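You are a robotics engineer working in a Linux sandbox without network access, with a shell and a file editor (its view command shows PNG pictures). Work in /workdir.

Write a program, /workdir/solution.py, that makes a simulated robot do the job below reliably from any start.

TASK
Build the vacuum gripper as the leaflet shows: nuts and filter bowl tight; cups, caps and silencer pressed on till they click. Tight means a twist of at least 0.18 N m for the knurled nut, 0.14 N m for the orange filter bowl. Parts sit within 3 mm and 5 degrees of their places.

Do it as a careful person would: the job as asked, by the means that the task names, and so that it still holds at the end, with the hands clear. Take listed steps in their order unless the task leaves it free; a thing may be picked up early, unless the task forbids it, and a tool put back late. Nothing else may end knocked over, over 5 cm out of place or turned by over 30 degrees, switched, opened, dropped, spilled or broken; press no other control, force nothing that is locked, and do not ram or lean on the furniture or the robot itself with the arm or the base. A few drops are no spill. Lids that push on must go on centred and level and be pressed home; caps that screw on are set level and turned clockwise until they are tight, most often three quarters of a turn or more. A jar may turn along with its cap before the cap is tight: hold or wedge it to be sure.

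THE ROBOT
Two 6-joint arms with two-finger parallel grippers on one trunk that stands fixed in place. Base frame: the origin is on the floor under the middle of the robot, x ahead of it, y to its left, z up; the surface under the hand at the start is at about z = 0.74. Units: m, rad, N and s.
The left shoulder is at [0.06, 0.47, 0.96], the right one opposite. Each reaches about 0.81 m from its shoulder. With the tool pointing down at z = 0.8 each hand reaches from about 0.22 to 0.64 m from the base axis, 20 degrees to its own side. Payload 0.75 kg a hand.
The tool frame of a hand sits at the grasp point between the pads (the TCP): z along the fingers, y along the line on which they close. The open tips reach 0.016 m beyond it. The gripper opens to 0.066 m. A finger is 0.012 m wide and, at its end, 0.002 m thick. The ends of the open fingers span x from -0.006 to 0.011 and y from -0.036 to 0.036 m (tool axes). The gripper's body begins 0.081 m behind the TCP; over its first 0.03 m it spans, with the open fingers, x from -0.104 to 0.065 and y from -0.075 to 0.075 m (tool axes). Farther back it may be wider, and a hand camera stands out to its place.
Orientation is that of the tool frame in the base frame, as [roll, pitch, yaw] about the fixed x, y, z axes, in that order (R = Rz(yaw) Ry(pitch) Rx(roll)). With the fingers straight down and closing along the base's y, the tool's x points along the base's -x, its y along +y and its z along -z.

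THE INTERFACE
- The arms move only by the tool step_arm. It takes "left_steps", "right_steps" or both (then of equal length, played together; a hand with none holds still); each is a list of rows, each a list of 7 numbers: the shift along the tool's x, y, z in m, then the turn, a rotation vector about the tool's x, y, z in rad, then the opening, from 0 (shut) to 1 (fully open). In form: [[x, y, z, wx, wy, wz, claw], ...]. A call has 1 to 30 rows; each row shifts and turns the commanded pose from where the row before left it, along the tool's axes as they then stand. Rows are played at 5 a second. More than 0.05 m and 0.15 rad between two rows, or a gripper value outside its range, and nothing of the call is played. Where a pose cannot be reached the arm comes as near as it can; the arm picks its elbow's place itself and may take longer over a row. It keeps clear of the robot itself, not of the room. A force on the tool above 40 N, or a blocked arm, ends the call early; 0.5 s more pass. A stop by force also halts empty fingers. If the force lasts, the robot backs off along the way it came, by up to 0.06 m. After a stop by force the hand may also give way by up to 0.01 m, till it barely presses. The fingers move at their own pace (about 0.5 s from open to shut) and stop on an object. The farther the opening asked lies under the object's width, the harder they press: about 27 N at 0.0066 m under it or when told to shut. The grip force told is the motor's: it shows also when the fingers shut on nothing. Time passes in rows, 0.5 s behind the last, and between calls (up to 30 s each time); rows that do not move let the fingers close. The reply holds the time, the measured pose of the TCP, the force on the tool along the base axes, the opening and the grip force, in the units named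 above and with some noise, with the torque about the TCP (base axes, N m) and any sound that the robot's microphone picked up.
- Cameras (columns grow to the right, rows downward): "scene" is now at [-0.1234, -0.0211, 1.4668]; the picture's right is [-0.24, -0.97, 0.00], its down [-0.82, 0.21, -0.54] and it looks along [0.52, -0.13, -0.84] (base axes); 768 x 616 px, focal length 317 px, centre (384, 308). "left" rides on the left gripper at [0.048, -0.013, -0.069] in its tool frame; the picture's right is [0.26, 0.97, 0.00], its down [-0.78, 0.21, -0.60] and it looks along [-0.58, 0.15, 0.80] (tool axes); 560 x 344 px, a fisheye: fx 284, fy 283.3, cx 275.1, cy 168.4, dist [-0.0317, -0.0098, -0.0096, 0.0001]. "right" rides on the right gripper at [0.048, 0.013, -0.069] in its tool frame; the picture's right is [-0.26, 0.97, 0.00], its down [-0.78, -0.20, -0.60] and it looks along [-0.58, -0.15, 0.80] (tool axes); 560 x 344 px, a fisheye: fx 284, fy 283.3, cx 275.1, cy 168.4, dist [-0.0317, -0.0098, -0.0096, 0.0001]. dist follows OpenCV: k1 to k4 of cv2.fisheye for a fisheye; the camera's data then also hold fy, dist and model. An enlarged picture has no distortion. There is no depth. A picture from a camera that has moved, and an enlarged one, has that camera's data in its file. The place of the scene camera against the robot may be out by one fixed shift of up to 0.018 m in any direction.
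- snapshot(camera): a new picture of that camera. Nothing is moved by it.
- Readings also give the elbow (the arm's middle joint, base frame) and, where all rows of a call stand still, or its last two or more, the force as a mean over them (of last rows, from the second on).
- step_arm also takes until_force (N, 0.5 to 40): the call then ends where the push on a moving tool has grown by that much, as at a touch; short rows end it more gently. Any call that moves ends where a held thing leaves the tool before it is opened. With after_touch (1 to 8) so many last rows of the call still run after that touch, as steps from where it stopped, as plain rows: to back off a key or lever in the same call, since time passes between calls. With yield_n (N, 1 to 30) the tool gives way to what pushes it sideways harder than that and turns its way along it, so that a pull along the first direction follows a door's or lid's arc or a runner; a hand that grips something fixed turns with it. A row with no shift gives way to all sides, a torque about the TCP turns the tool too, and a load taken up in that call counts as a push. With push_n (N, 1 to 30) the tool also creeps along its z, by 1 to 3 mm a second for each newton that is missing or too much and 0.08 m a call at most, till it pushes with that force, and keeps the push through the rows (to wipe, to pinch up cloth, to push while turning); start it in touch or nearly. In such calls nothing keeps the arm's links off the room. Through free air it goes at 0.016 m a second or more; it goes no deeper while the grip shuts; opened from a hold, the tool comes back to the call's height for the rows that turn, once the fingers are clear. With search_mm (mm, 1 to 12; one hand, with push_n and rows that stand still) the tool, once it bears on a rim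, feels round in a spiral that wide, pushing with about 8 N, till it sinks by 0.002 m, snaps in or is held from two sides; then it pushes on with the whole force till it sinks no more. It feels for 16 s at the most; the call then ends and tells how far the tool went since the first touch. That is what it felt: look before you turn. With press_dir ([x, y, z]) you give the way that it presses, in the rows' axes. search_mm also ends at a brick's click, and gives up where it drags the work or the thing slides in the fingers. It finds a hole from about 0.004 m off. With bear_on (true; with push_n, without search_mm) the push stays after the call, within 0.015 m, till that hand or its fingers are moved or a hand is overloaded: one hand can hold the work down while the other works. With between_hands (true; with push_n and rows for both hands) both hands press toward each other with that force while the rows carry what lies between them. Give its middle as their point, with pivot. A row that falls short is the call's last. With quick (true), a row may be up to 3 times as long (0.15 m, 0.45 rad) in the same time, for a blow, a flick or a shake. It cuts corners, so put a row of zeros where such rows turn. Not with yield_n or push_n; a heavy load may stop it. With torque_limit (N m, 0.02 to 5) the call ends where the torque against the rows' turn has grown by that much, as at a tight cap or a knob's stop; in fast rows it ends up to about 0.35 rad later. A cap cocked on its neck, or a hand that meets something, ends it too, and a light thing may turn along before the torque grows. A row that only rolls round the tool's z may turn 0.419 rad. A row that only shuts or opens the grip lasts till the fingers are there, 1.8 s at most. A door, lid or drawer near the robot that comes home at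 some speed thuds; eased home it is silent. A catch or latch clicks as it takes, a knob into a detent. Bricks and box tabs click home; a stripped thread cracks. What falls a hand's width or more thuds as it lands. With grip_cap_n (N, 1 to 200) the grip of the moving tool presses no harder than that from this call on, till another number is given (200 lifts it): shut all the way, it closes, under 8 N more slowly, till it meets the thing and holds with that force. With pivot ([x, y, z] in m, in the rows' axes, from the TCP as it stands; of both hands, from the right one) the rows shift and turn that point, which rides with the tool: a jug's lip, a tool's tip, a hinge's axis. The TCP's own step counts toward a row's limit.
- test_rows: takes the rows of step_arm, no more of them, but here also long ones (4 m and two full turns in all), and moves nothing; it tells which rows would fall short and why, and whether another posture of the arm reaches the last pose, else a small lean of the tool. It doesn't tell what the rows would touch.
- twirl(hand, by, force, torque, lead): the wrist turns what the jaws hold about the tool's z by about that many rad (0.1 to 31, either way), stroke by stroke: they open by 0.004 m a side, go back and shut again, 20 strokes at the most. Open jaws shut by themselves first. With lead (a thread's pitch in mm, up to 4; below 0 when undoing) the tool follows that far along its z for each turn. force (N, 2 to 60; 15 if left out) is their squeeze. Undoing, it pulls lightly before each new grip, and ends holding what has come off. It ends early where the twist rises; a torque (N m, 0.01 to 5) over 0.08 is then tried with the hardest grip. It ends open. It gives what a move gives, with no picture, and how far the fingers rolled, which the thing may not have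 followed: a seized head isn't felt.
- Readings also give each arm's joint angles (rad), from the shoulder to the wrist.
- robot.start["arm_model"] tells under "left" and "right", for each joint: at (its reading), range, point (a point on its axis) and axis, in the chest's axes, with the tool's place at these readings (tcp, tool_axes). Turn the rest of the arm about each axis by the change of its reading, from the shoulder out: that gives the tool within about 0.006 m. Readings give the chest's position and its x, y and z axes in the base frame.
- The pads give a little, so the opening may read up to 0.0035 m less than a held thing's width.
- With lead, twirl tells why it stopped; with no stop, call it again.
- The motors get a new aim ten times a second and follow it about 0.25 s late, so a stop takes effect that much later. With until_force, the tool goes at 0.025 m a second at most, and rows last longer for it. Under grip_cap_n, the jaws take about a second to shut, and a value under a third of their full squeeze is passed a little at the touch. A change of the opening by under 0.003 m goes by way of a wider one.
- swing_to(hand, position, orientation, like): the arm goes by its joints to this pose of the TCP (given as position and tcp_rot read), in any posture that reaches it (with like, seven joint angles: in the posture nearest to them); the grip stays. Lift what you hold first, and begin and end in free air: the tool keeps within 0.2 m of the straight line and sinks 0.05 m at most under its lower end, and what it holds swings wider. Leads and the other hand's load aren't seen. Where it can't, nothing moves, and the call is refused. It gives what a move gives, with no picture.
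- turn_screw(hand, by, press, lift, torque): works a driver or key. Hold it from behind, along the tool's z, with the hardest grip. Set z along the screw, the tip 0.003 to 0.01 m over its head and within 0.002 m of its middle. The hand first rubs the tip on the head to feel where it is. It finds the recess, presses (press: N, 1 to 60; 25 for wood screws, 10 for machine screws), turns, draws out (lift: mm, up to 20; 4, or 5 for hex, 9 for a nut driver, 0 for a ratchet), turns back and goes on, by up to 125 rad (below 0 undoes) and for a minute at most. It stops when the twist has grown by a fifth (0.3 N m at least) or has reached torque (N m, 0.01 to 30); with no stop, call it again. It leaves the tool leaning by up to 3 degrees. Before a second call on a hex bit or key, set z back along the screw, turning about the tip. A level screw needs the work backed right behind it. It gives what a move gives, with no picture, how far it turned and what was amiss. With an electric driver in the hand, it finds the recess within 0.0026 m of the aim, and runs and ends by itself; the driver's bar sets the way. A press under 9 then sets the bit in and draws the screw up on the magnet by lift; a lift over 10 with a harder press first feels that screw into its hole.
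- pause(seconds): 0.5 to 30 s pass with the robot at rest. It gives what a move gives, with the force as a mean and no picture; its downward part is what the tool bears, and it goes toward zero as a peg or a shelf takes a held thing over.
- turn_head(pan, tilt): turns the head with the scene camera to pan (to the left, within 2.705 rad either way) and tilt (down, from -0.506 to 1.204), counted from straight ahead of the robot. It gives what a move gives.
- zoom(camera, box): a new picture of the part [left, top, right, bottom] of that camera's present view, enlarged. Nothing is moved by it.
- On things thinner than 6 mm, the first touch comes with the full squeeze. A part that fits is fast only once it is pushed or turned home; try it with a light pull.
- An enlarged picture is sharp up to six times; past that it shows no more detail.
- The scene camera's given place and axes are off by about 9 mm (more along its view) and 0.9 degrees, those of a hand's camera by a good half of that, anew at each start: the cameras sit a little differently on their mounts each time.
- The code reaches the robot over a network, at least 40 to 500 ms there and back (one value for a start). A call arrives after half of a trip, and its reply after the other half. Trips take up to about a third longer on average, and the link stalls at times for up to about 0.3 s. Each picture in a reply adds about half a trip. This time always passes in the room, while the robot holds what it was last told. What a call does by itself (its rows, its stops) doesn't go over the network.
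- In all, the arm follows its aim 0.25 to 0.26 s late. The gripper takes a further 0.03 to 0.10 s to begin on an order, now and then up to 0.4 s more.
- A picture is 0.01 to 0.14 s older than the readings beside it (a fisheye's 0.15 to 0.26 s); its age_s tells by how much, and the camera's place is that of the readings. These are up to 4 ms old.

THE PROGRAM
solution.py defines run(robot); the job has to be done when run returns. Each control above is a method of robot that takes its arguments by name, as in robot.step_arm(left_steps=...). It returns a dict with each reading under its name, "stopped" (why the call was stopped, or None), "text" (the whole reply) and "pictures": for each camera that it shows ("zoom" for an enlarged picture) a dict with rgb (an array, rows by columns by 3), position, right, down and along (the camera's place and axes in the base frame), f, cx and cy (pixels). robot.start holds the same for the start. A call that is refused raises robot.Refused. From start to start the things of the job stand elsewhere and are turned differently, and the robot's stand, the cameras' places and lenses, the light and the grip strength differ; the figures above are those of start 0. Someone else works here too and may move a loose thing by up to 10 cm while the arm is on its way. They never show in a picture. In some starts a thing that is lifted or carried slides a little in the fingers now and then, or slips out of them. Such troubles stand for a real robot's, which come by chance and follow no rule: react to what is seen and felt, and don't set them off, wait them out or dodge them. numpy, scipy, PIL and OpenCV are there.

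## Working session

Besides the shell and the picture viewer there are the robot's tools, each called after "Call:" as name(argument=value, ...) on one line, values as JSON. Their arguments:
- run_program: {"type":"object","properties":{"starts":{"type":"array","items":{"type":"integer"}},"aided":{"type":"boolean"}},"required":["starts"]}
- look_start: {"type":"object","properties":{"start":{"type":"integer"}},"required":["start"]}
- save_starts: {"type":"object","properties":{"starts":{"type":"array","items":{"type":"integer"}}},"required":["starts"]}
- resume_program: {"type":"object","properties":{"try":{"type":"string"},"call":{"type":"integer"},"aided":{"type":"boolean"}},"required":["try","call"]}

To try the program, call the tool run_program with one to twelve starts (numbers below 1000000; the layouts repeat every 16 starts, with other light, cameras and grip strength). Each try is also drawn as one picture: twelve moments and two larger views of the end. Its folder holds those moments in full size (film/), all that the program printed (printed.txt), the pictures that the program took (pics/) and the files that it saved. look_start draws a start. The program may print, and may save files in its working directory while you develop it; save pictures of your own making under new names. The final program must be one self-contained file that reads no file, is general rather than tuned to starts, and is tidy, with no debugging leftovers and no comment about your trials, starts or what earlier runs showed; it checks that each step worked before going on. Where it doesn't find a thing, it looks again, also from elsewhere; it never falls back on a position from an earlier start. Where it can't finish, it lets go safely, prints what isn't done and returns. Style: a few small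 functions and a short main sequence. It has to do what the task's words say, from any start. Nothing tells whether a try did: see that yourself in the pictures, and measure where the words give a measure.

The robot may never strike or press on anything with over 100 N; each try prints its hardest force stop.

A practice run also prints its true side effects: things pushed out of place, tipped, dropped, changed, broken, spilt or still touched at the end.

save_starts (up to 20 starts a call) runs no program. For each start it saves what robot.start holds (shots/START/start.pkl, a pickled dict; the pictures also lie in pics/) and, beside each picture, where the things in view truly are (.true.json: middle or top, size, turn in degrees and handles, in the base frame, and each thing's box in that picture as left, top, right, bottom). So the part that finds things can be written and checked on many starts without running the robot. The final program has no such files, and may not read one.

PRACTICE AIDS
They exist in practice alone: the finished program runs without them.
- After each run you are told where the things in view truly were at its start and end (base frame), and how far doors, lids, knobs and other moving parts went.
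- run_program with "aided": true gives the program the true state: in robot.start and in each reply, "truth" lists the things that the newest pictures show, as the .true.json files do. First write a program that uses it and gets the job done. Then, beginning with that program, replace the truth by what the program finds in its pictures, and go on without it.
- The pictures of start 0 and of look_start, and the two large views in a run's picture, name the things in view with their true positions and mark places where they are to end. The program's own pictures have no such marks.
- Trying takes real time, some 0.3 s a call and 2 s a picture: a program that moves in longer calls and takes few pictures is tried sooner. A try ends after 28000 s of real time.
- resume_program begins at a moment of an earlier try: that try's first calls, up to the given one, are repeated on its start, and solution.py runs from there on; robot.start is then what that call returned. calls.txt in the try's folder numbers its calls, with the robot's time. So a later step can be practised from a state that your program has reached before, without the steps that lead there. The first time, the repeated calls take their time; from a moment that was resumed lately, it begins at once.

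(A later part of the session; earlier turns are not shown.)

```bash
cd /workdir; cat dev/geo.py dev/model.py dev/arm.py
```

```text
import contextlib
import copy
import itertools

import cv2
import numpy as np
from scipy.spatial import ConvexHull
from scipy.spatial.transform import Rotation

MM = 0.001
UP = np.array([0.0, 0.0, 1.0])


# ---------------------------------------------------------------- geometry

def unit(v):
    v = np.asarray(v, float)
    return v / (np.linalg.norm(v, axis=-1, keepdims=True) + 1e-12)


def distance(a, b):
    return np.linalg.norm(a - b, axis=-1)


def rot(v):
    v = np.array(v, float)
    return Rotation.from_rotvec(v.reshape(-1, 3)).as_matrix().reshape(*v.shape, 3)


def about(axis, angle):
    """Rotations about the x, y or z axis (0, 1, 2)."""
    return rot(np.multiply.outer(angle, np.eye(3)[axis]))


def rotvec(R):
    return Rotation.from_matrix(R).as_rotvec()


def frame(R=None, p=(0, 0, 0)):
    R = np.eye(3) if R is None else R
    T = np.zeros((*R.shape[:-2], 4, 4))
    T[..., :3, :3], T[..., :3, 3], T[..., 3, 3] = R, p, 1
    return T


def inv(T):
    return np.linalg.inv(T)


def apply(T, P):
    return np.asarray(P) @ T[:3, :3].T + T[:3, 3]


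def shifted(T, shift):
    return frame(None, shift) @ T


def grid(*axes):
    return np.stack(np.meshgrid(*axes, indexing="ij"), -1).reshape(-1, len(axes))


def steps(span, step):
    return step * np.arange(-round(span / step), round(span / step) + 1)


def nudge(T, x):
    """T shifted by x[:3] and turned about its own origin by x[3:], both in the outer axes."""
    return frame(rot(x[3:]) @ T[:3, :3], T[:3, 3] + x[:3])


def gap(A, B):
    """The x for which nudge(A, x) is B."""
    return np.r_[B[:3, 3] - A[:3, 3], rotvec(B[:3, :3] @ A[:3, :3].T)]


def turn_between(a, b):
    """The rotation vector of the shortest turn from direction a to direction b."""
    c = np.cross(a, b)
    if np.linalg.norm(c) < 1e-9:
        return np.zeros(3) if np.dot(a, b) > 0 else np.pi * unit(np.cross(a, [0.6, 0.8, 0.01]))
    return unit(c) * np.arctan2(np.linalg.norm(c), np.dot(a, b))


def along(axis, p):
    """A frame at p whose z is the given axis."""
    return frame(rot(turn_between(UP, axis)), p)


def doubt_in(R, shift, turn):
    """A covariance in a camera's axes, from how far a thing may shift along and turn about the axes R."""
    axes = np.kron(np.eye(2), R)
    return axes @ np.diag(np.r_[shift, turn] ** 2) @ axes.T


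class View:
    """One picture with its lens; T is the camera's pose as the robot reads it."""

    def __init__(self, pic):
        self.rgb = np.asarray(pic["rgb"], np.float32)
        axes = np.column_stack([pic["right"], pic["down"], pic["along"]])
        self.T = frame(Rotation.from_matrix(axes).as_matrix(), pic["position"])
        self.f = np.array([pic["f"], pic.get("fy", pic["f"])])
        self.c = np.array([pic["cx"], pic["cy"]]) - 0.5
        self.k = pic["dist"] if pic.get("model") == "fisheye" else None
        self.smooth = {}

    def bend(self, angle):
        return angle * np.polyval([*self.k[::-1], 1.0], angle ** 2)

    def project(self, P):
        P = np.asarray(P, float)
        if self.k is None:
            return P[..., :2] / np.maximum(P[..., 2:], 1e-4) * self.f + self.c
        r = np.linalg.norm(P[..., :2], axis=-1, keepdims=True) + 1e-12
        return P[..., :2] / r * self.bend(np.minimum(np.arctan2(r, P[..., 2:]), 1.2)) * self.f + self.c

    def rays(self, uv):
        m = (np.asarray(uv, float) - self.c) / self.f
        r = np.linalg.norm(m, axis=-1, keepdims=True) + 1e-12
        if self.k is None:
            angle = np.arctan(r)
        else:
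            table = np.linspace(0, 1.25, 400)
            angle = np.interp(r, self.bend(table), table)
        return np.concatenate([m / r * np.sin(angle), np.cos(angle)], axis=-1)

    def holds(self, uv, margin=3):
        h, w = self.rgb.shape[:2]
        ok = (uv[..., 0] > margin) & (uv[..., 0] < w - 1 - margin) & (uv[..., 1] > margin) & (uv[..., 1] < h - 1 - margin)
        return ok if self.k is None else ok & (np.linalg.norm((uv - self.c) / self.f, axis=-1) < 0.95)

    def colours(self, uv, blur=0.7):
        if blur not in self.smooth:
            self.smooth[blur] = cv2.GaussianBlur(self.rgb, (0, 0), blur)
        flat = np.asarray(uv, np.float32).reshape(-1, 2)
        grid = np.resize(flat, (len(flat) // 1000 + 1, 1000, 2))
        out = cv2.remap(self.smooth[blur], grid, None, cv2.INTER_LINEAR, borderMode=cv2.BORDER_REPLICATE)
        return out.reshape(-1, 3)[:len(flat)].reshape(*np.shape(uv)[:-1], 3)


class Solid:
    """A turned shape about z. Its profile (radius, height in mm) runs from the foot round the outside to the top and
    down any bore; corners listed in `faint` make no edge worth following."""

    CELL = 0.1 * MM

    def __init__(self, profile, faint=()):
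        self.profile = np.array(profile, float) * MM
        self.faint = faint
        self.radius = self.profile[:, 0].max()
        self.low, self.high = self.profile[:, 1].min(), self.profile[:, 1].max()
        self.middle = np.array([0, 0, (self.low + self.high) / 2])
        self.reach = np.hypot(self.radius, (self.high - self.low) / 2)
        cells = np.round((self.profile - [0, self.low]) / self.CELL).astype(np.int32) + [0, 4]
        filled = cv2.fillPoly(np.zeros(cells.max(0)[::-1] + 5, np.uint8), [cells], 1)
        self.filled = cv2.erode(filled, np.ones((3, 3), np.uint8)) > 0

    def contains(self, P):
        r = np.round(np.hypot(P[..., 0], P[..., 1]) / self.CELL).astype(int)
        z = np.round((P[..., 2] - self.low) / self.CELL).astype(int) + 4
        return self.filled[np.clip(z, 0, self.filled.shape[0] - 1), np.minimum(r, self.filled.shape[1] - 1)]

    def hides(self, P, eye):
        """Which of the points P this shape hides from the eye."""
        d = unit(eye - P)
        nearest = ((self.middle - P) * d).sum(1)
        miss = np.linalg.norm(P + nearest[:, None] * d - self.middle, axis=1)
        near = (miss < self.reach) & (nearest > -self.reach)
        start = np.maximum(nearest[near] - self.reach, 0.3 * MM)
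        s = np.linspace(start, nearest[near] + self.reach, 60).T
        hidden = np.zeros(len(P), bool)
        hidden[near] = self.contains(P[near, None] + s[..., None] * d[near, None]).any(1)
        return hidden

    def edges(self, eye, step):
        """Points on the rims and outlines that the eye sees, and the direction of the edge at each."""
        points, tangents = [], []
        for i, (r, z) in enumerate(self.profile):
            if r > 0 and i not in self.faint:
                t = np.linspace(0, 2 * np.pi, max(12, int(2 * np.pi * r / step)), endpoint=False)
                points.append(np.column_stack([r * np.cos(t), r * np.sin(t), z + 0 * t]))
                tangents.append(np.column_stack([-np.sin(t), np.cos(t), 0 * t]))
        rho, phi = np.hypot(eye[0], eye[1]) + 1e-9, np.arctan2(eye[1], eye[0])
        for (r0, z0), (r1, z1) in zip(self.profile, self.profile[1:]):
            if z1 - z0 < 1.5 * MM:
                continue
            cos = (r0 + (r1 - r0) * (eye[2] - z0) / (z1 - z0)) / rho
            if abs(cos) < 1:
                n = max(2, int(np.hypot(r1 - r0, z1 - z0) / step))
                s = (np.arange(n)[:, None] + 0.5) / n
                for t in phi + np.arccos(cos) * np.array([-1, 1]):
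                    a, b = (np.array([r * np.cos(t), r * np.sin(t), z]) for r, z in ((r0, z0), (r1, z1)))
                    points.append(a + s * (b - a))
                    tangents.append(np.tile(unit(b - a), (n, 1)))
        P, D = np.vstack(points), np.vstack(tangents)
        seen = ~self.hides(P, eye)
        return P[seen], D[seen]


def line_edges(corners, step):
    points, tangents = [], []
    for a, b in zip(corners, corners[1:]):
        n = max(2, int(np.linalg.norm(b - a) / step))
        points.append(a + (np.arange(n)[:, None] + 0.5) / n * (b - a))
        tangents.append(np.tile(unit(b - a), (n, 1)))
    return np.vstack(points), np.vstack(tangents)


def edge_normals(view, P, D):
    uv = view.project(P)
    t = unit(view.project(P + 1e-4 * D) - uv)
    return uv, np.column_stack([-t[:, 1], t[:, 0]])


def edge_strength(view, uv, normals, reach, blur=0.7):
    """How sharply the colour changes across each edge point, at half-pixel steps up to `reach` either side."""
    offsets = np.arange(-reach, reach + 0.01, 0.5)
    wide = np.r_[offsets[0] - 0.5, offsets, offsets[-1] + 0.5]
    c = view.colours(uv[:, None] + wide[None, :, None] * normals[:, None], blur)
    return offsets, np.linalg.norm(c[:, 2:] - c[:, :-2], axis=2)


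def nearest_edges(view, uv, normals, spread):
    """For each point: the offset in pixels of the likeliest edge along its normal, and a weight from 0 to 1."""
    offsets, g = edge_strength(view, uv, normals, np.ceil(2.5 * spread) + 1, 0.7 if spread < 3 else 1.2)
    peak = (g[:, 1:-1] >= g[:, :-2]) & (g[:, 1:-1] > g[:, 2:])
    merit = np.tanh(g[:, 1:-1] / 25) * peak * np.exp(-0.5 * (offsets[1:-1] / (1.5 * spread)) ** 2)
    k = merit.argmax(1) + 1
    a, b, c = (g[np.arange(len(g)), k + i] for i in (-1, 0, 1))
    fine = np.clip(0.25 * (a - c) / np.minimum(a - 2 * b + c, -1e-6), -0.3, 0.3)
    return offsets[k] + fine, np.clip((b - 4) / 12, 0, 1) * (merit.max(1) > 0)
from geo import *

# ---------------------------------------------------------------- the things, in mm

PLATE_TOP, MAT_TOP, TABLE_TOP = 0.766, 0.748, 0.740
STUDS = [(x, y) for y in (38, -38) for x in (-75, 75)]
NIPPLES = [(0, 44), (0, -44)]
FILTER, EXHAUST = (-28, 0), (30, 0)

STUD = Solid([(0, 0.2), (4.83, 0.2), (4.83, 14.57), (4.95, 14.57), (4.95, 28.07), (3.5, 29.85), (3.5, 38.36), (2.4, 40),
              (1.6, 40), (0, 40)], faint=(2,))
SCREW = Solid([(0, 0), (5.35, 0), (4.3, 0.55), (0, 0.55)])
NIPPLE = Solid([(0, 0), (6.5, 0), (6.5, 1.4), (6.5, 2.8), (6.5, 4.2), (4.2, 4.2), (4.2, 11.37), (3, 12.92), (1.86, 12.92),
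                (0, 12.92)], faint=(1, 2, 3, 4, 5))
BOSS = Solid([(0, 0.2), (13.5, 0.2), (13.5, 7.1), (12.7, 7.92), (8.26, 7.92), (7.45, 7.1), (7.45, 0.3), (0, 0.3)])
PORT = Solid([(0, 0.2), (8, 0.2), (8, 7.27), (7, 7.75), (7, 10.4), (4.26, 10.5), (3.7, 9.5), (3.7, 3), (0, 3)], faint=(6, 7))
FITTINGS = [(solid, np.array([x, y, 0]) * MM) for solid, places in (
    (STUD, STUDS), (SCREW, [(x, y) for x in (-40, 40) for y in (-48, 48)]), (NIPPLE, NIPPLES), (BOSS, [FILTER]),
    (PORT, [EXHAUST])) for x, y in places]
PLATE_HALF = np.array([99.28, 59.08]) * MM
MAT_MIDDLE, MAT_HALF = np.array([0, -47.5]) * MM, np.array([398, 158.5]) * MM
PEGS = np.array([(x, y, 4.2, 6) for x in (-230, -170) for y in (53, -11)] + [(-300, 23.5, 11.5, 6), (200, -156, 8.5, 10)]
                + [(x, y, 3, 7) for x in (174.5, 252) for y in (63, -13.5)]) * MM
LABEL = grid([-66, 66], [-198, -178], [-18]) * MM
MAT_COLOUR = np.array([95, 125, 146])
PITCH, PAD = 1.5 * MM, 10.5 * MM
FINGER_OUTLINE = np.array([(-15.54, 2.79, -15), (-4.84, -0.28, 15.8), (4.84, -0.13, 16.2), (4.84, 1.4, 16.29),
                           (9.09, 11.08, -5)]) * MM


class Kind:
    """A kind of part. `hold` is the height at which to grip it. `heights` are those of its foot over the plate where it
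    clears all at its seat, where it would stop if it missed its fitting, where it rests when put on, and where it is
    home. `colour` gives the ranges of log(red / green), log(blue / green) and log(green / the mat's green)."""

    def __init__(self, name, solid, seats, hold, heights, colour, clicks=False, twist=0.0, either_way=False):
        self.name, self.solid, self.hold, self.width = name, solid, hold * MM, 2 * solid.radius
        self.seats = np.array([(x, y, heights[3]) for x, y in seats]) * MM
        self.clear, self.rim, self.thread = (np.array(heights[:3]) - heights[3]) * MM
        self.colour, self.clicks, self.twist, self.either_way = np.array(colour), clicks, twist, either_way


CARTRIDGE = Kind("filter cartridge", Solid([(0, 0), (6, 0), (7, 1), (7, 25), (6, 26), (0, 26)], faint=(1, 4)),
                 [FILTER], 20, (8, 8, 0.2, 0.2), [(-0.06, 0.04), (-0.05, 0.1), (-0.1, 2)], either_way=True)
BOWL = Kind("filter bowl",
            Solid([(14, 0), (17.4, 0), (17.4, 12), (17, 12), (17, 31), (14, 33), (0, 33), (0, 30), (14, 30)], faint=(3, 8)),
            [FILTER], 23, (26, 9, 4.7, 0.2), [(0.18, 0.7), (-1.3, -0.4), (-0.7, 2)], twist=0.14)
SPACER = Kind("spacer", Solid([(5.3, 0), (9.4, 0), (9.4, 15.6), (9, 16), (5.75, 16), (5.3, 15.5)], faint=(0, 2, 5)),
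              STUDS, 10, (40, 40, 0, 0), [(-3, -0.35), (0.4, 3), (-2.5, 2)], either_way=True)
NUT = Kind("nut", Solid([(5.2, 0), (8, 0), (8, 3), (13.25, 3), (13.25, 12), (5.2, 12)], faint=(0, 1, 2)),
           STUDS, 8.5, (40, 40, 25, 16), [(-0.15, 0.16), (-0.8, -0.1), (-0.7, 2)], twist=0.18)
CAP = Kind("cap", Solid([(4.45, 0), (7.95, 0), (7.95, 14.5), (6.45, 16), (0, 16), (0, 10), (4.45, 10)], faint=(6,)),
           NIPPLES, 10, (13, 13, 4, 4), [(0.7, 3), (-0.25, 0.3), (-2, 2)], clicks=True)
SILENCER = Kind("silencer",
                Solid([(0, 0), (3.7, 0), (3.7, 8), (7, 8), (8, 9.4), (8, 33.8), (6.55, 36), (0, 36)], faint=(2, 3)),
                [EXHAUST], 26, (10.5, 10.5, 1.5, 1.5), [(0.2, 0.38), (-0.6, -0.33), (-1.3, -0.15)], clicks=True)
CUP = Kind("cup", Solid([(4.2, 0), (8, 0), (8.65, 0.7), (8.65, 9.4), (18, 12.9), (18, 14), (12, 17.7), (20, 24.6), (20, 26),
                         (18.9, 26), (11, 19.5), (3.65, 18)], faint=(1, 9)),
           STUDS, 24, (40, 40, 30, 30), [(-0.2, 0.2), (0.05, 0.5), (-4, -0.7)], clicks=True)
KINDS = [CARTRIDGE, BOWL, SPACER, NUT, CAP, SILENCER, CUP]


def plate_edges(eye, step, solids=FITTINGS):
    corners = np.array([(-1, -1), (1, -1), (1, 1), (-1, 1), (-1, -1)]) * PLATE_HALF
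    found = [line_edges(np.column_stack([corners, np.full(5, -0.9 * MM)]), 3 * step)]
    for solid, p in solids:
        P, D = solid.edges(eye - p, step)
        found.append((P + p, D))
    P, D = (np.vstack(x) for x in zip(*found))
    seen = np.ones(len(P), bool)
    for solid, p in solids:
        if solid.high > 3 * MM:
            seen &= ~solid.hides(P - p, eye - p)
    return P[seen], D[seen]


def finger_edges(width):
    """The outline of both fingertips, running so that each edge's normal in a picture points out of the finger."""
    P, D = line_edges(FINGER_OUTLINE + [0, width / 2, 0], 0.7 * MM)
    return np.vstack([P, P * [1, -1, 1]]), np.vstack([-D, D * [1, -1, 1]])


def finger_blocks(width):
    """Each finger as two convex blocks: their corners in the hand's frame."""
    tip = [(x, y, 16.3) for x in (-4.9, 4.9) for y in (-0.3, 1.4)] + [(x, y, -45) for x in (-26, 17) for y in (5.7, 29)]
    root = [(x, y, z) for x, z in ((-24, -40), (14, -24), (27, -30), (33, -45), (33, -80), (-30, -80)) for y in (5.5, 29)]
    return [(np.array(block) * MM + [0, width / 2, 0]) * [1, side, 1] for block in (tip, root) for side in (1, -1)]


def past_fingers(P, eye, width):
    """Which points (in the hand's frame) the eye sees past the fingers."""
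    free = np.ones(len(P), bool)
    for block, margin in zip(finger_blocks(width), np.array([0.3, 0.3, -4, -4]) * MM):
        planes = ConvexHull(block).equations
        start, slope = planes[:, :3] @ eye + planes[:, 3] - margin, (P - eye) @ planes[:, :3].T
        with np.errstate(divide="ignore", invalid="ignore"):
            crossing = -start / slope
        free &= np.where(slope < 0, crossing, 0).max(1) > np.where(slope >= 0, crossing, 1).min(1).clip(max=1)
    return free


def hand_points(width, camera_side):
    """Points all over the underside of the hand, and how far each is to keep from other things."""
    def lining(corners):
        hull = ConvexHull(corners)
        pairs = {tuple(sorted(face[[i, i - 1]])) for face in hull.simplices for i in range(3)}
        return np.vstack([line_edges(corners[list(pair)], 7 * MM)[0] for pair in pairs] + [corners])

    boxes = [((-33, 33), (-75, 75), (-105, -81)), ((-106, -58), (-24, 24), (-150, -100)), ((-35, 35), (-32, 32), (-210, -130))]
    camera = [(x, 13 * camera_side + y, z) for x, z in ((56, -63), (39, -75), (67, -79), (52, -92)) for y in (-12, 12)]
    P = np.vstack([lining(block) for block in finger_blocks(width) + [grid(*box) * MM for box in boxes] + [np.array(camera) * MM]])
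    P = P[np.unique(np.round(P / (6 * MM)), axis=0, return_index=True)[1]]
    P = np.vstack([P, *(block[:4] for block in finger_blocks(width)[:2])])
    return P, np.interp(P[:, 2], [-0.1, -0.05, 0.016], [0.012, 0.006, 0.0005])
from sight import *

# ---------------------------------------------------------------- the arms

JOINTS = [0, 1, 3, 4, 5, 6]
SAFE_HEIGHT, WIDE_OPEN = 0.885, 0.066
DRAG = np.array([0.0022, 0.0145, 0.005, 0.002, 0.002, 0.002])


class Trouble(Exception):
    """A step did not go as it should."""


def tool_axes(heading, tilt, roll=0.0):
    """Fingers down, then tipped forward by `tilt` toward `heading`; the camera is on the side of the shoulder."""
    return about(2, heading) @ about(1, np.pi - tilt) @ about(2, roll)


class Chain:
    """An arm as waist, dip of the upper arm, bend of the elbow, and roll, pitch and roll of the wrist."""

    def __init__(self, model, chest):
        points = np.array([*model["point"], model["tcp"]])[[1, 3, 5, 7]] + chest
        self.shoulder, self.links = points[0], np.linalg.norm(np.diff(points, axis=0), axis=1)
        self.signs = np.where([1, 0, 0, 1, 0, 1], np.sign(model["axis"][0][2]), 1)
        at = np.array(model["at"])[JOINTS] * self.signs
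        self.zero = at - self.joints(frame(np.transpose(model["tool_axes"]), points[3]), at[3])
        self.zero[3:] = 0
        self.low, self.high = np.array(model["range"])[JOINTS].T - self.zero
        self.least = np.where(np.arange(6) == 2, 0.3, self.low + 0.01)

    def pose(self, q):
        upper = about(2, q[0]) @ about(1, q[1])
        fore = upper @ about(1, q[2])
        R = fore @ about(0, q[3]) @ about(1, q[4]) @ about(0, q[5]) @ about(1, np.pi / 2)
        return frame(R, self.shoulder + self.links @ [upper[:, 0], fore[:, 0], R[:, 2]])

    def joints(self, T, roll=0.0):
        """The joints for one pose or many, with the forearm rolled less than a quarter turn from `roll`."""
        a, b, c = self.links
        x, y, z = np.moveaxis(T[..., :3, 3] - c * T[..., :3, 2] - self.shoulder, -1, 0)
        bend = np.arccos(np.clip((x * x + y * y + z * z - a * a - b * b) / (2 * a * b), -1, 1))
        waist, dip = np.arctan2(y, x), -np.arctan2(z, np.hypot(x, y)) - np.arctan2(b * np.sin(bend), a + b * np.cos(bend))
        W = about(1, -dip - bend) @ about(2, -waist) @ T[..., :3, :3] @ about(1, -np.pi / 2)
        s = np.where(np.cos(np.arctan2(W[..., 1, 0], -W[..., 2, 0]) - roll) > 0, 1, -1)
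        return np.stack([waist, dip, bend, np.arctan2(s * W[..., 1, 0], -s * W[..., 2, 0]),
                         s * np.arccos(np.clip(W[..., 0, 0], -1, 1)), np.arctan2(s * W[..., 0, 1], s * W[..., 0, 2])], -1)


class Arm:
    """One arm with its camera. Poses are those of the real fingers in the bench's frame: the arm learns how they
    differ from its readings (a shift of its foot, an offset in each joint, a shift of the hand) from the plate."""

    def __init__(self, robot, side):
        self.robot, self.side, self.sounds, self.front = robot, side, "", 0.5
        self.load = self.held = self.last_view = None
        self.trace = []  # dev
        self.chain = Chain(robot.start["arm_model"][side], robot.start["chest position"])
        self.errors = np.r_[np.zeros(12), 0.0033, 0, -0.001, np.zeros(3)]
        self.doubt = np.diag(np.r_[0.02, 0.02, 0.008, 0.005, 0.005, 0.02, 0.01, 0.01, 0.01, 0.04, 0.04, 0.03,
                                   [0.002] * 3, [0.008] * 3] ** 2)
        self.note(robot.start)
        self.aim, self.sag, self.opening = self.q, np.array([0, -0.021, -0.009, 0, 0, 0]), WIDE_OPEN
        self.lens = View(robot.start["pictures"][side])
        self.mount = inv(self.hand) @ self.lens.T
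        outward = np.sign(self.chain.shoulder[1])
        self.parking = frame(tool_axes(0.4 * outward, 0), [0.3, 0.58 * outward, 1.02])

    def note(self, reply):
        axes = Rotation.from_euler("xyz", reply[self.side + "_tcp_rot"]).as_matrix()
        roll = reply[self.side + "_joint angles"][4] * self.chain.signs[3]
        self.q = self.chain.joints(frame(axes, reply[self.side + "_position"]), roll)
        self.width = reply[self.side + "_gripper_width"]
        self.sounds += " ".join(line for line in reply["text"].splitlines() if "heard" in line)
        self.force, self.torque = np.array(reply[self.side + "_contact_force"]), np.array(reply[self.side + "_ft_torque"])  # dev

    @staticmethod
    def foot(errors):
        middle = frame(None, [0.5, 0, PLATE_TOP])
        return nudge(middle, errors[:6]) @ inv(middle)

    def hand_at(self, q, errors=None):
        errors = self.errors if errors is None else errors
        return self.foot(errors) @ self.chain.pose(q + errors[6:12]) @ nudge(np.eye(4), errors[12:])

    def joints_for(self, hand, roll=0.0):
        tool = inv(self.foot(self.errors)) @ hand @ inv(nudge(np.eye(4), self.errors[12:]))
        return self.chain.joints(tool, roll) - self.errors[6:12]

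    @property
    def hand(self):
        return self.hand_at(self.q)

    @property
    def eye(self):
        return self.hand @ self.mount

    @property
    def shoulder(self):
        return apply(self.foot(self.errors), self.chain.shoulder)

    @property
    def clicked(self):
        return self.sounds.rfind("snap") > self.sounds.rfind("pop")

    def holds(self, kind):
        return abs(self.width - kind.width + 0.0015) < 0.004

    def strain(self, hands):
        """How awkward each pose is for the arm: 0 at ease, 1 at the edge of what it can hold well."""
        q = self.joints_for(hands)
        spare = np.minimum(self.chain.high - q, q - self.chain.low) / [0.3, 0.1, 0.3, 0.3, 0.3, 0.3]
        bend, roll, pitch = np.moveaxis(q[..., 2:5], -1, 0)
        return np.max([1.4 - spare.min(-1), (0.75 - bend) / 0.27, (abs(roll) - 0.6) / 0.7, (0.7 - pitch) / 0.35, 0 * bend], axis=0)

    def within_reach(self, hand, front=np.inf):
        """The pose, drawn back toward the shoulder as far as the reach requires, and till it is short of x = front."""
        wrist = apply(hand, [0, 0, -self.chain.links[2]]) - self.shoulder
        out = unit(wrist * [1, 1, 0])
        return shifted(hand, -out * max(0, wrist @ out - np.sqrt(0.588 ** 2 - wrist[2] ** 2), (hand[0, 3] - front) / abs(out[0])))

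    def raised(self, hand, height=SAFE_HEIGHT):
        return self.within_reach(shifted(hand, UP * max(0, height - hand[2, 3])))

    def miss(self, hand):
        return gap(self.hand, hand)

    def learn(self, plate, seen, doubt):
        """Take in that the camera sees the plate at the pose `seen`, with that covariance."""
        def surprise(errors):
            return gap(inv(self.hand_at(self.q, errors) @ self.mount) @ plate, seen)

        self.doubt += np.diag(np.r_[3e-4, 3e-4, 1e-4, 0, 0, 1e-3, [4e-4] * 3, [1.5e-3] * 3, np.zeros(6)] ** 2)
        noise = doubt + np.diag(np.r_[[1.5e-4] * 3, [1.5e-3] * 3] ** 2)
        errors = self.errors
        for _ in range(3):
            left = surprise(errors)
            J = np.column_stack([left - surprise(errors + e) for e in 1e-5 * np.eye(18)]) / 1e-5
            gain = self.doubt @ J.T @ np.linalg.inv(J @ self.doubt @ J.T + noise)
            errors = self.errors + gain @ (left + J @ (errors - self.errors))
        self.errors, self.doubt = errors, self.doubt - gain @ J @ self.doubt

    def swing(self, hand):
        """Go by the joints to the pose, if there is such a way. After it the motors' aim is exactly known."""
        aim = self.joints_for(hand) + self.sag
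        T, like = self.chain.pose(aim), np.insert((aim + self.chain.zero) * self.chain.signs, 2, 0)
        with contextlib.suppress(self.robot.Refused):
            self.note(self.robot.swing_to(hand=self.side, position=T[:3, 3].tolist(), like=like.tolist(),
                                          orientation=Rotation.from_matrix(T[:3, :3]).as_euler("xyz").tolist()))
            self.aim = aim

    def play(self, aims, pace=0.2, **options):
        """Send the motors through these joint aims on straight lines; give whether a torque limit stopped them."""
        rows, T, turn = [], self.chain.pose(self.aim), 0.42 if options.get("quick") else 0.14
        for q in aims:
            start, way = T, gap(T, self.chain.pose(q))
            n = int(max(np.linalg.norm(way[:3]) / (0.2 * pace), np.linalg.norm(way[3:]) / turn)) + 1
            for i in range(1, n + 1):
                row = inv(T) @ nudge(start, way * i / n)
                rows.append([*row[:3, 3].tolist(), *rotvec(row[:3, :3]).tolist(), float(min(1, self.opening / WIDE_OPEN))])
                T = T @ row
        for i in range(0, len(rows), 30):
            reply = self.robot.step_arm(**{self.side + "_steps": rows[i:i + 30]}, **options)
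            self.note(reply)
            if "torque_limit" in options and "torque" in (reply["stopped"] or ""):
                way = np.vstack([np.linspace(a, b, 12) for a, b in zip([self.aim, *aims], aims)])
                self.aim = min(way, key=lambda q: np.linalg.norm(gap(self.chain.pose(q), self.chain.pose(self.q))[3:]))
                self.aim = self.q if "measured one" in reply["stopped"] else self.aim
                return True
            if reply["stopped"] or "out of reach" in reply["text"]:
                self.aim = self.q
                raise Trouble(reply["stopped"] or "a pose was out of reach")
        self.aim = aims[-1]
        return False

    def move(self, *hands, **options):
        """Go through these poses, allowing for the sag of the joints and for the friction that drags on them."""
        aims, q = [], self.q
        for hand in hands:
            start, q = q, self.joints_for(hand, q[3])
            lag = self.sag + DRAG * np.clip((q - start) / 0.001, -1, 1)
            aims += [q + lag] if aims else [start + lag, q + lag]
        return self.play(np.clip(aims, self.chain.least, self.chain.high - 0.01), **options)

    def allow(self, hand, share):
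        """Put this share of what the joints are short of the pose down to their sag."""
        self.sag = np.clip(self.sag + share * (self.joints_for(hand, self.q[3]) - self.q), -0.07, 0.07)

    def lift(self, by, pace=0.1):
        self.move(self.raised(self.hand, self.hand[2, 3] + by), pace=pace)

    def travel(self, goal):
        """Up, across and down to the goal, keeping short of what stands behind the mat."""
        up, down = self.raised(self.hand), self.raised(goal)
        start, end = self.joints_for(up), self.joints_for(down)
        across = np.linspace(start, end, int(np.abs(end - start).max() / 0.15) + 2)
        across = [self.within_reach(self.raised(self.hand_at(q)), self.front) for q in across] if len(across) > 2 else []
        self.move(self.raised(self.hand, min(SAFE_HEIGHT, self.hand[2, 3] + 0.04)), up, *across, down, goal)
        self.allow(goal, 0.7)

    def park(self):
        if distance(self.hand[:3, 3], self.parking[:3, 3]) > 0.07:
            self.travel(self.parking)
            self.swing(self.parking)

    def settle(self, hand, within):
        for _ in range(6):
            if np.linalg.norm(self.miss(hand)[:3] * [1, 1, 0.4]) < within:
                break
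            self.move(hand, pace=0.05)
            self.allow(hand, 0.6)
            self.trace.append(self.miss(hand))  # dev

    def lower(self, hand, step, push=0.006):
        """Creep straight down to the pose, till a click, or till the hand stays `push` above where it is sent.

        Gives the height that is left."""
        level = left = -self.miss(hand)[2]
        while left > 0.0007 and left - level < push and not self.clicked:
            level -= np.clip(left, 0.001, step)
            self.move(shifted(hand, level * UP), pace=0.04)
            left = -self.miss(hand)[2]
            self.allow(shifted(hand, left * UP), 0.5 if left - level < 0.005 else 0)
            self.trace.append(np.r_[self.miss(hand)[:3], level, self.force[2] / 1000])  # dev
        return left

    def grip(self, opening):
        self.opening = opening
        self.play([self.aim])

    def snapshot(self):
        self.play([self.aim])
        return View(self.robot.snapshot(camera=self.side)["pictures"][self.side])

    def zoom(self, middle, size):
        self.play([self.aim])
        u, v = np.clip(middle, size / 2, np.array(self.lens.rgb.shape[1::-1]) - size / 2)
        box = [float(x) for x in (u - size / 2, v - size / 2, u + size / 2, v + size / 2)]
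        return View(self.robot.zoom(camera=self.side, box=box)["pictures"]["zoom"])

    def close_up(self, p, radius):
        p = apply(inv(self.eye), p)
        return self.zoom(self.lens.project(p), min(330, 2 * self.lens.f[0] * radius / np.linalg.norm(p)))

    def sees(self, P):
        """Which points, in the camera's axes, are not behind the fingers."""
        return past_fingers(apply(self.mount, P), self.mount[:3, 3], self.width)

    def sees_past_load(self, P):
        if self.load is None:
            return self.sees(P)
        eye = inv(self.held) @ self.mount
        return self.sees(P) & ~self.load.kind.solid.hides(apply(eye, P), eye[:3, 3])
```

```bash
cd /workdir; cat dev/job.py dev/look.py
```

```text
from look import *

# ---------------------------------------------------------------- handling parts

PECKS = np.array([(0, 0, 0), (0, 0, 0), (1, 0, 0), (-1, 0, 0), (0, 1, 0), (0, -1, 0), (2, 0, 0), (-2, 0, 0)]) * 0.0013


def hover(bench, arm, hand):
    """A pose clear of everything near, from which the fingers point at their place in the given pose."""
    posts = bench.posts()
    height = max(0.82, hand[2, 3] + 0.04, *posts[distance(posts[:, :2], hand[:2, 3]) < 0.14, 3] + 0.04)
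    return arm.raised(shifted(hand, -hand[:3, 2] * min(0.12, (hand[2, 3] - height) / hand[2, 2])), height)


def straddle(arm, hand):
    """Bring the open fingers down from above to either side of a part."""
    arm.move(arm.raised(hand, arm.hand[2, 3]), shifted(hand, 0.028 * UP), pace=0.1)
    arm.settle(shifted(hand, 0.02 * UP), 0.002)
    left = arm.lower(shifted(hand, 0.001 * UP), 0.007)
    log('  straddle', traced(arm))  # dev
    if left > 0.004:
        raise Trouble("the fingers met something on their way down")


def pick(bench, arm, part, lean):
    """Take the part up; give False if, seen from near, it lies so differently that this hold will not do."""
    kind, axis, hand = part.kind, part.pose[:3, 2], best_hold(bench, arm, part, lean)
    give_way_to(bench, arm)
    arm.opening, arm.sounds = kind.width + JAW_ROOM, ""
    arm.travel(hover(bench, arm, hand))
    look_at_part(bench, arm, part)
    if axis @ part.pose[:3, 2] < 0.98 or hold_costs(bench, arm, part, [lean])[1].min() > lean_costs(bench, part).min() + TIGHT_SPOT / 2:
        return False
    planned, hand = hand, best_hold(bench, arm, part, lean, hand)
    if np.linalg.norm(gap(planned, hand)[3:]) > 0.5:
        arm.travel(hover(bench, arm, hand))
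    straddle(arm, hand)
    arm.grip(0)
    log('  width', arm.width, 'held', apply(inv(arm.hand) @ part.pose, UP * kind.hold) * 1000)  # dev
    if not arm.holds(kind):
        raise Trouble(f"the fingers missed the {kind.name}")
    grip = inv(arm.hand) @ part.pose @ frame(None, UP * kind.hold)
    grip = nudge(grip, np.r_[0, -grip[1, 3], 0, turn_between(grip[:3, 2], grip[:3, 2] * [1, 0, 1])])
    arm.load, arm.held, arm.last_view = part, grip @ frame(None, -UP * kind.hold), None
    bench.loose.remove(part)
    arm.lift(0.02, 0.06)
    look_at_load(arm, arm.snapshot())
    return True


def let_go(arm):
    """Stop pressing, open the fingers and draw them off; give the part, at the pose where it was left."""
    part = arm.load
    part.pose = arm.hand @ arm.held
    arm.play([arm.q + arm.sag + DRAG * [0, 0.7, 0, 0, 0, 0]])
    arm.grip(part.kind.width + 0.008)
    arm.load = None
    arm.lift(0.04)
    return part


def set_down(bench, arm, pose):
    hand = hand_for(bench, arm, pose)
    arm.travel(arm.raised(hand, hand[2, 3] + 0.03))
    look_at_load(arm, arm.snapshot())
    hand = hand_for(bench, arm, pose, hand)
    arm.settle(shifted(hand, 0.012 * UP), 0.003)
    arm.lower(shifted(hand, -0.003 * UP), 0.004, 0.004)
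    log('  set down', traced(arm))  # dev
    part = let_go(arm)
    part.pose = shifted(pose, (part.middle - Part(part.kind, pose).middle) * [1, 1, 0])
    bench.loose.append(part)


def fetch(bench, parts, goals):
    """Get one of the parts into a hand that can bring it to a goal, by way of the mat if need be; give arm and goal."""
    for _ in range(7):
        part, arm, lean, pose = next_move(bench, parts, goals)
        final = any(pose is goal for goal in goals)
        log(bench.robot.n, round(bench.robot.clock), part.kind.name, arm.side, round(lean, 1), 'final' if final else 'relay', apply(inv(bench.plate), part.middle)[:2] * 1000, (inv(bench.plate) @ pose)[:2, 3] * 1000, round(bench.last_cost, 1))  # dev
        if pick(bench, arm, part, lean):
            if final:
                return arm, pose
            set_down(bench, arm, pose)
        parts = [part]
    raise Trouble(f"the {parts[0].kind.name} does not come to hand")


def put_aside(bench, part):
    set_down(bench, *fetch(bench, [part], [resting(part.kind, 0, 0, free_spots(bench, part.kind)[0])]))


def clear_the_way(bench):
    """Put aside, while they can still be gripped, the parts that the growing gripper or a neighbour would hem in."""
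    for part in [part for part in bench.loose if bench.off_plate(part.middle) > 0]:
        later, step = copy.copy(bench), KINDS.index(part.kind)
        later.fitted = [Part(kind, bench.plate @ frame(None, p)) for kind in KINDS[:step + 1] for p in kind.seats]
        later.loose = [other for other in bench.loose if KINDS.index(other.kind) >= step]
        if lean_costs(later, part).min() < TIGHT_SPOT:
            continue
        for other in sorted(bench.loose, key=lambda other: distance(other.middle, part.middle))[1:3]:
            if distance(other.middle, part.middle) < 0.06 and lean_costs(bench, other).min() < TIGHT_SPOT < lean_costs(bench, part).min():
                put_aside(bench, other)
        put_aside(bench, part)


def line_up(bench, arm, seat):
    """Lower the load onto its fitting, trying a little to each side if it stops on the rim; give the hand's pose at home."""
    kind, hand = arm.load.kind, hand_for(bench, arm, seat)
    arm.travel(arm.raised(hand, hand[2, 3] + kind.clear + 0.014))
    for peck in PECKS:
        look_at_load(arm, look_at_plate(bench, arm)[0])
        log('  over seat', (apply(inv(bench.plate) @ arm.hand @ arm.held, np.zeros(3)) * 1000).round(1), truth(bench, Part(kind, arm.hand @ arm.held)))  # dev
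        hand = hand_for(bench, arm, shifted(seat, peck), hand)
        arm.lower(shifted(hand, UP * (kind.rim - 0.006)), 0.003)
        log('  enter', traced(arm))  # dev
        if arm.clicked or -arm.miss(hand)[2] < kind.rim - 0.0025:
            return hand
        log('  NOT IN', arm.miss(hand)[:3] * 1000)  # dev
        arm.lift(kind.clear - kind.rim + 0.012, 0.05)
    raise Trouble(f"the {kind.name} does not go onto its fitting")


def put_on(bench, arm, seat):
    kind, hand = arm.load.kind, line_up(bench, arm, seat)
    if kind.clicks:
        arm.lower(shifted(hand, -0.01 * UP), 0.002, 0.014)
    else:
        arm.lower(shifted(hand, UP * (kind.thread - 0.003)), 0.005, 0.005)
    log('  home', arm.miss(hand)[:3] * 1000, arm.sounds, traced(arm))  # dev
    part = let_go(arm)
    if not arm.clicked:
        part = look_at_seat(bench, arm, kind, seat)
    bench.enter(part, arm.clicked)
    if part in bench.loose:
        raise Trouble(f"the {kind.name} is not down on its seat")


def stroke(arm, kind, arc):
    """Grip, turn along the arc till its end or a firm twist, let go and return; give the angle and whether it was firm."""
    arm.grip(0)
    if not arm.holds(kind):
        raise Trouble(f"the fingers missed the {kind.name}")
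    t0, w = arm.torque, arm.width  # dev
    firm = arm.move(*shifted(arc[1:], -0.002 * UP), torque_limit=1.2 * kind.twist)
    reached = np.einsum("nij,ij->n", arc[:, :3, :3], arm.hand[:3, :3]).argmax()
    t1, m = arm.torque, arm.miss(arc[reached])  # dev
    arm.grip(kind.width + 0.018)
    m1, da = arm.miss(arc[reached]), arm.aim - arm.q  # dev
    arm.move(*arc[:reached][::-3], arc[0], quick=True)
    arm.allow(arc[0], 0.5)
    log('  stroke', firm, reached, round(w * 1000, 1), 'T', t0[2], t1[2], 'miss', m[:3] * 1000, np.degrees(m[5]).round(1), 'open', m1[:3] * 1000, np.degrees(m1[5]).round(1), 'back', arm.miss(arc[0])[:3] * 1000, np.degrees(arm.miss(arc[0])[5]).round(1), da * 1000 if firm else '')  # dev
    return reached * TURNS[1], firm


def screw_tight(bench, part):
    """Turn the part clockwise till the twist is firm twice running, and see that it is then home."""
    checkpoint(bench, 'screw')  # dev
    kind, (arm, arc) = part.kind, turning_arc(bench, part)
    log(bench.robot.n, round(bench.robot.clock), 'screw', kind.name, arm.side, len(arc), 'lean', np.arccos(-arc[0][2, 2]).round(2))  # dev
    give_way_to(bench, arm)
    arm.opening, arm.sounds = kind.width + 0.018, ""
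    arm.travel(arm.raised(arc[0], arc[0][2, 3] + 0.05))
    height = look_at_seat(bench, arm, kind, part.pose).pose[2, 3] - part.pose[2, 3]
    straddle(arm, shifted(arc[0], UP * np.clip(height - 0.002, 0, 0.006)))
    firm = False
    while not part.fast and height > -2.5 * PITCH:
        was_firm, (angle, firm) = firm, stroke(arm, kind, shifted(arc, UP * np.clip(height - 0.002, 0, 0.006)))
        height -= PITCH * max(angle, 0.5) / (2 * np.pi)
        part.fast = was_firm and firm and angle < 0.5
    arm.lift(0.045)
    arm.swing(arm.hand)
    turned_firm, part.fast = part.fast, False
    if look_at_seat(bench, arm, kind, part.pose).pose[2, 3] - part.pose[2, 3] > 0.0025 or not turned_firm:
        raise Trouble(f"the {kind.name} has not come tight")
    part.fast = True


# ---------------------------------------------------------------- the job


def fit_all(bench, kind):
    """Fit all parts of one kind, the far row first so that the hand need not reach over finished ones."""
    while True:
        for part in bench.fitted:
            if not part.fast:
                screw_tight(bench, part)
        seats, parts = bench.empty_seats(kind), [part for part in bench.loose if part.kind is kind]
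        if not seats:
            return
        if not parts:
            raise Trouble(f"no {kind.name} is to be seen")
        checkpoint(bench, kind.name)  # dev
        row = [seat for seat in seats if (inv(seats[0]) @ seat)[1, 3] > -0.03]
        put_on(bench, *fetch(bench, parts, row))


def put_down_anyhow(bench, arm):
    kind = arm.load.kind
    for tilt, heading, spot in itertools.product((0, np.pi / 2, np.pi), TURNS[::6], free_spots(bench, kind)):
        with contextlib.suppress(Trouble):
            if arm.load and arm.holds(kind):
                set_down(bench, arm, resting(kind, tilt, heading, spot))


def stand_back(bench):
    """Put down whatever is held, and take both arms out of the way."""
    for arm in bench.arms:
        if arm.load:
            put_down_anyhow(bench, arm)
        arm.load = None
        arm.grip(max(arm.opening, arm.width + 0.008))
        arm.park()


def undone(bench):
    return ([f"{kind.name} not fitted" for kind in KINDS for _ in bench.empty_seats(kind)]
            + [f"{part.kind.name} not tight" for part in bench.fitted if not part.fast])


def build(bench):
    """Work through the leaflet; after any trouble, and at the end, stand back and see how things are."""
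    least, fruitless = np.inf, 0
    while fruitless < 7:
        try:
            stand_back(bench)
            take_stock(bench)
            if not undone(bench):
                return
            clear_the_way(bench)
            for kind in KINDS:
                fit_all(bench, kind)
        except (Trouble, bench.robot.Refused) as trouble:
            print(f"Looking again, because {trouble}.")
            log('TROUBLE', bench.robot.n, trouble, __import__('traceback').format_exc()[-500:] if 'step' in str(trouble) or 'row' in str(trouble) else '')  # dev
        left = len(undone(bench)) + sum(len(bench.empty_seats(kind)) for kind in KINDS)
        least, fruitless = min(least, left), 0 if left < least else fruitless + 1


def run(robot):
    bench = Bench(robot)
    try:
        for arm in bench.arms:
            find_fingers(arm)
        find_bench(bench)
        calibrate(bench)
        build(bench)
    except (Trouble, robot.Refused) as trouble:
        print(f"Giving up, because {trouble}.")
    with contextlib.suppress(Trouble, robot.Refused):
        stand_back(bench)
    left = undone(bench) if bench.plate is not None else ["everything"]
    print("Not done: " + ", ".join(left) + "." if left else "The vacuum gripper is built.")
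from plan import *

def log(*a): pass  # dev
def show(*a): pass  # dev
def truth(*a): return ''  # dev
def traced(arm): return ''  # dev
def checkpoint(*a): pass  # dev
# ---------------------------------------------------------------- looking

PLATE_VIEWS = [(0, 0.4, 0, 0.24), (0.6, 0.5, 0.5, 0.21), (-0.6, 0.5, -0.5, 0.21), (0, 0.2, 1.5, 0.19), (0, 0.2, -1.5, 0.19),
               (0, 0.7, 0, 0.2)]


def give_way_to(bench, arm):
    for other in bench.arms:
        if other is not arm:
            other.park()


def find_fingers(arm):
    """Find how the camera sits on the hand."""
    for roll in (0, 0.8, -0.8, 1.6):
        arm.swing(arm.parking @ frame(about(2, roll)))
        arm.grip(0.04)
        mount, share = fit_fingers(arm.zoom((275, 172), 330), arm.width, arm.mount)
        log('fingers', share, mount[:3, 3] * 1000)  # dev
        if share > 0.7:
            arm.mount, arm.opening = mount, WIDE_OPEN
            return arm.park()
    raise Trouble(f"the {arm.side} camera does not show its fingers")


def find_bench(bench):
    """Find the plate, which sets the bench's frame, and the big things round the mat."""
    for pan, tilt in ((0, 0.9), (0.2, 0.8), (-0.2, 1.0), (0, 0.7)):
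        bench.robot.turn_head(pan=pan, tilt=tilt)
        bench.overview = View(bench.robot.snapshot(camera="scene")["pictures"]["scene"])
        guess = find_plate(bench.overview)
        middle, half = bench.overview.project(guess[:3, 3]), np.array(bench.overview.rgb.shape[1::-1]) / 12
        view = View(bench.robot.zoom(camera="scene", box=np.r_[middle - half, middle + half].tolist())["pictures"]["zoom"])
        seen, share, _ = seek_plate(view, guess, FITTINGS, 0.015, 0.025)
        log('plate', share, (view.T @ seen)[:3, 3])  # dev
        if share > 0.6:
            plate = view.T @ seen
            bench.plate = frame(about(2, np.arctan2(plate[1, 0], plate[0, 0])), [*plate[:2, 3], PLATE_TOP])
            bench.eye = bench.plate @ inv(seen)
            bench.clearance = map_clutter(bench)
            return
    raise Trouble("the plate is not to be seen")


def look_at_plate(bench, arm, off=0.0):
    """Take a picture, and learn from the plate in it where the hand is; the guess may be `off` by this angle."""
    view, guess, solids = arm.snapshot(), inv(arm.eye) @ bench.plate, bench.solids()
    seen, share, doubt = fit_edges(view, lambda eye: plate_edges(eye, 0.0012, solids), guess, [6, 5, 4, 3, 2, 1.5, 1, 1],
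                                   [0.005] * 3 + [0.03] * 3, arm.sees_past_load)
    if off or share < 0.5:
        seen, share, doubt = seek_plate(view, guess, solids, max(off, 0.03), max(off, 0.03) / 5, arm.sees_past_load)
    x = gap(arm.hand, bench.plate @ inv(seen) @ inv(arm.mount)); log('  plate view', round(share, 2), x[:3] * 1000, np.degrees(x[3:]))  # dev
    show(view, 'plate', plate_edges(inv(seen)[:3, 3], 0.002, solids)[0], seen, guess)  # dev
    if share > 0.5:
        arm.learn(bench.plate, seen, 3 * doubt)
    return view, share > 0.5


def calibrate(bench):
    """Let each arm learn where its fingers really are, by looking at the plate from several sides."""
    near, far = sorted(bench.arms, key=lambda arm: distance(arm.shoulder, bench.plate[:3, 3]))
    for arm in (near, far):
        arm.errors[:3], arm.front, views = near.errors[:3], bench.plate[0, 3] + 0.05, 0
        for wish in 2 * PLATE_VIEWS:
            hand = viewpoint(bench, arm, bench.plate[:3, 3], *wish)
            if hand is not None and views < 6:
                arm.travel(hand)
                views += look_at_plate(bench, arm, 0.05 if views else 0.15)[1]
        log('cal', views, arm.errors * 1000)  # dev
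        arm.park()
        if views < 3:
            raise Trouble(f"the {arm.side} camera does not show the plate")


def take_stock(bench):
    """See what is fitted and what lies about: with the scene camera, and with the hands for what that does not show."""
    view = mosaic(bench.robot, bench.overview, apply(inv(bench.eye) @ bench.plate, grid([-0.52, 0.52], [-0.25, 0.26], [-0.02])))
    for part in list(bench.fitted):
        on_top = max((other for other in bench.fitted if distance(other.pose[:2, 3], part.pose[:2, 3]) < 0.01),
                     key=lambda other: KINDS.index(other.kind))
        share = fit_on_seat(view, bench.eye, part.kind, part.pose, bench.in_sight(bench.eye, ahead, part))[1]
        log('  fitted', part.kind.name, part is on_top, round(share, 2))  # dev
        if part is on_top and share < 0.3:
            bench.fitted.remove(part)
    bench.loose = []
    find_parts(bench, view, bench.eye, ahead)
    show(view, 'stock', np.vstack([np.zeros((1, 3))] + [apply(p.pose, p.kind.solid.edges((inv(p.pose) @ bench.eye)[:3, 3], MM)[0]) for p in bench.loose + bench.fitted]), inv(bench.eye), inv(bench.eye))  # dev
    log('stock', len(bench.fitted), len(bench.loose), [(p.kind.name, getattr(p, 'dbg', 0), round(p.pose[2, 2], 2)) for p in bench.loose if p.pose[2, 2] < .99 or sum(getattr(p, 'dbg', [0])) < 1.1])  # dev
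    for x in (0.0, -0.25, 0.25, -0.1, 0.1, -0.4, 0.4):
        place = apply(bench.plate, [x, 0, 0])
        arm = min(bench.arms, key=lambda arm: distance(arm.shoulder, place))
        hand = viewpoint(bench, arm, place, 0, 0.1, 0, 0.22)
        if hand is not None and any(map(bench.lacks, KINDS)):
            give_way_to(bench, arm)
            arm.travel(hand)
            find_parts(bench, arm.snapshot(), arm.eye, arm.sees)
            log('  sweep', x, len(bench.loose))  # dev


def look_at_part(bench, arm, part):
    """Find the part near where it should be, however it lies."""
    view = arm.close_up(part.middle, part.kind.solid.reach + 0.016)
    seen, share = make_out(bench, view, arm.eye, part.kind, unit(part.middle - arm.eye[:3, 3]), 0.012, 0.7,
                           bench.in_sight(arm.eye, arm.sees), [part.pose])
    log('  part view', round(share, 2), (seen.middle - part.middle) * 1000, part.pose[:3, 2], seen.pose[:3, 2], truth(bench, seen))  # dev
    show(view, 'part', part.kind.solid.edges((inv(seen.pose) @ arm.eye)[:3, 3], MM)[0], inv(arm.eye) @ seen.pose, inv(arm.eye) @ seen.pose)  # dev
    if share < 0.45:
        bench.misses.append(part.middle)
        raise Trouble(f"the {part.kind.name} is not where it was")
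    part.pose = seen.pose


def look_at_seat(bench, arm, kind, seat):
    """The part as it sits over its seat."""
    look_at_plate(bench, arm)
    view = arm.close_up(apply(seat, kind.solid.middle + UP * kind.rim / 2), kind.solid.reach + kind.rim / 2 + 0.005)
    others = copy.copy(bench)
    others.fitted = [part for part in bench.fitted if part.pose is not seat]
    part, share = fit_on_seat(view, arm.eye, kind, seat, others.in_sight(arm.eye, arm.sees))
    log('  seat view', round(share, 2), (part.pose[:3, 3] - seat[:3, 3]) * 1000, truth(bench, part))  # dev
    show(view, 'seat', kind.solid.edges((inv(part.pose) @ arm.eye)[:3, 3], MM)[0], inv(arm.eye) @ part.pose, inv(arm.eye) @ seat)  # dev
    if share < 0.4:
        raise Trouble(f"the {kind.name} is not on its seat")
    return part


def has_slid(arm, view):
    """Whether the edges of the part in the hand have moved since it was last found there."""
    T = inv(arm.mount) @ arm.held
    P, D = arm.load.kind.solid.edges(inv(T)[:3, 3], MM)
    P, D = apply(T, P), D @ T[:3, :3].T
    uv, normals = edge_normals(view, P[arm.sees(P)], D[arm.sees(P)])
    (then, sure_then), (now, sure_now) = (nearest_edges(v, uv, normals, 2.5) for v in (arm.last_view, view))
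    log('  moved', round(np.average(abs(now - then) > 1, weights=sure_then * sure_now + 1e-6), 2))  # dev
    return np.average(abs(now - then) > 1, weights=sure_then * sure_now + 1e-6) > 0.4


def look_at_load(arm, view):
    """Find how the part sits between the fingers; a shift or a turn is believed only if it fits clearly better."""
    if not arm.holds(arm.load.kind):
        raise Trouble(f"the {arm.load.kind.name} is not in the hand")
    if arm.last_view is not None and not has_slid(arm, view):
        return
    to_eye, merits, fits = inv(arm.mount), [], []
    pads = to_eye @ frame(None, UP * PAD)
    for shift, turn, odds in ((0, 0, 0), (0.009, 0, 0.06), (0.009, 0.3, 0.16)):
        slips = grid(steps(shift * 2 / 3, 0.00075), steps(shift, 0.00075), steps(turn, 0.075))
        moves = pads @ frame(about(1, slips[:, 2]), slips[:, [0, 0, 1]] * [1, 0, 1]) @ inv(pads)
        doubt = doubt_in(to_eye[:3, :3], [7e-4, 3e-4, 6e-4] if shift == 0 else [0.002, 3e-4, 0.002], [0.003, 0.003 + turn / 30, 0.003])
        seen, share, _ = seek_part(view, arm.load.kind.solid, to_eye @ arm.held, moves, doubt, arm.sees)
        merits.append(share - odds)
        fits.append(arm.mount @ seen)
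    x = gap(arm.held, fits[np.argmax(merits)]); log('  load view', np.array(merits), x[:3] * 1000, np.degrees(x[3:]))  # dev
    seen = to_eye @ fits[np.argmax(merits)]; show(view, 'load', arm.load.kind.solid.edges(inv(seen)[:3, 3], MM)[0], seen, to_eye @ arm.held)  # dev
    arm.held, arm.last_view = fits[np.argmax(merits)], view
```

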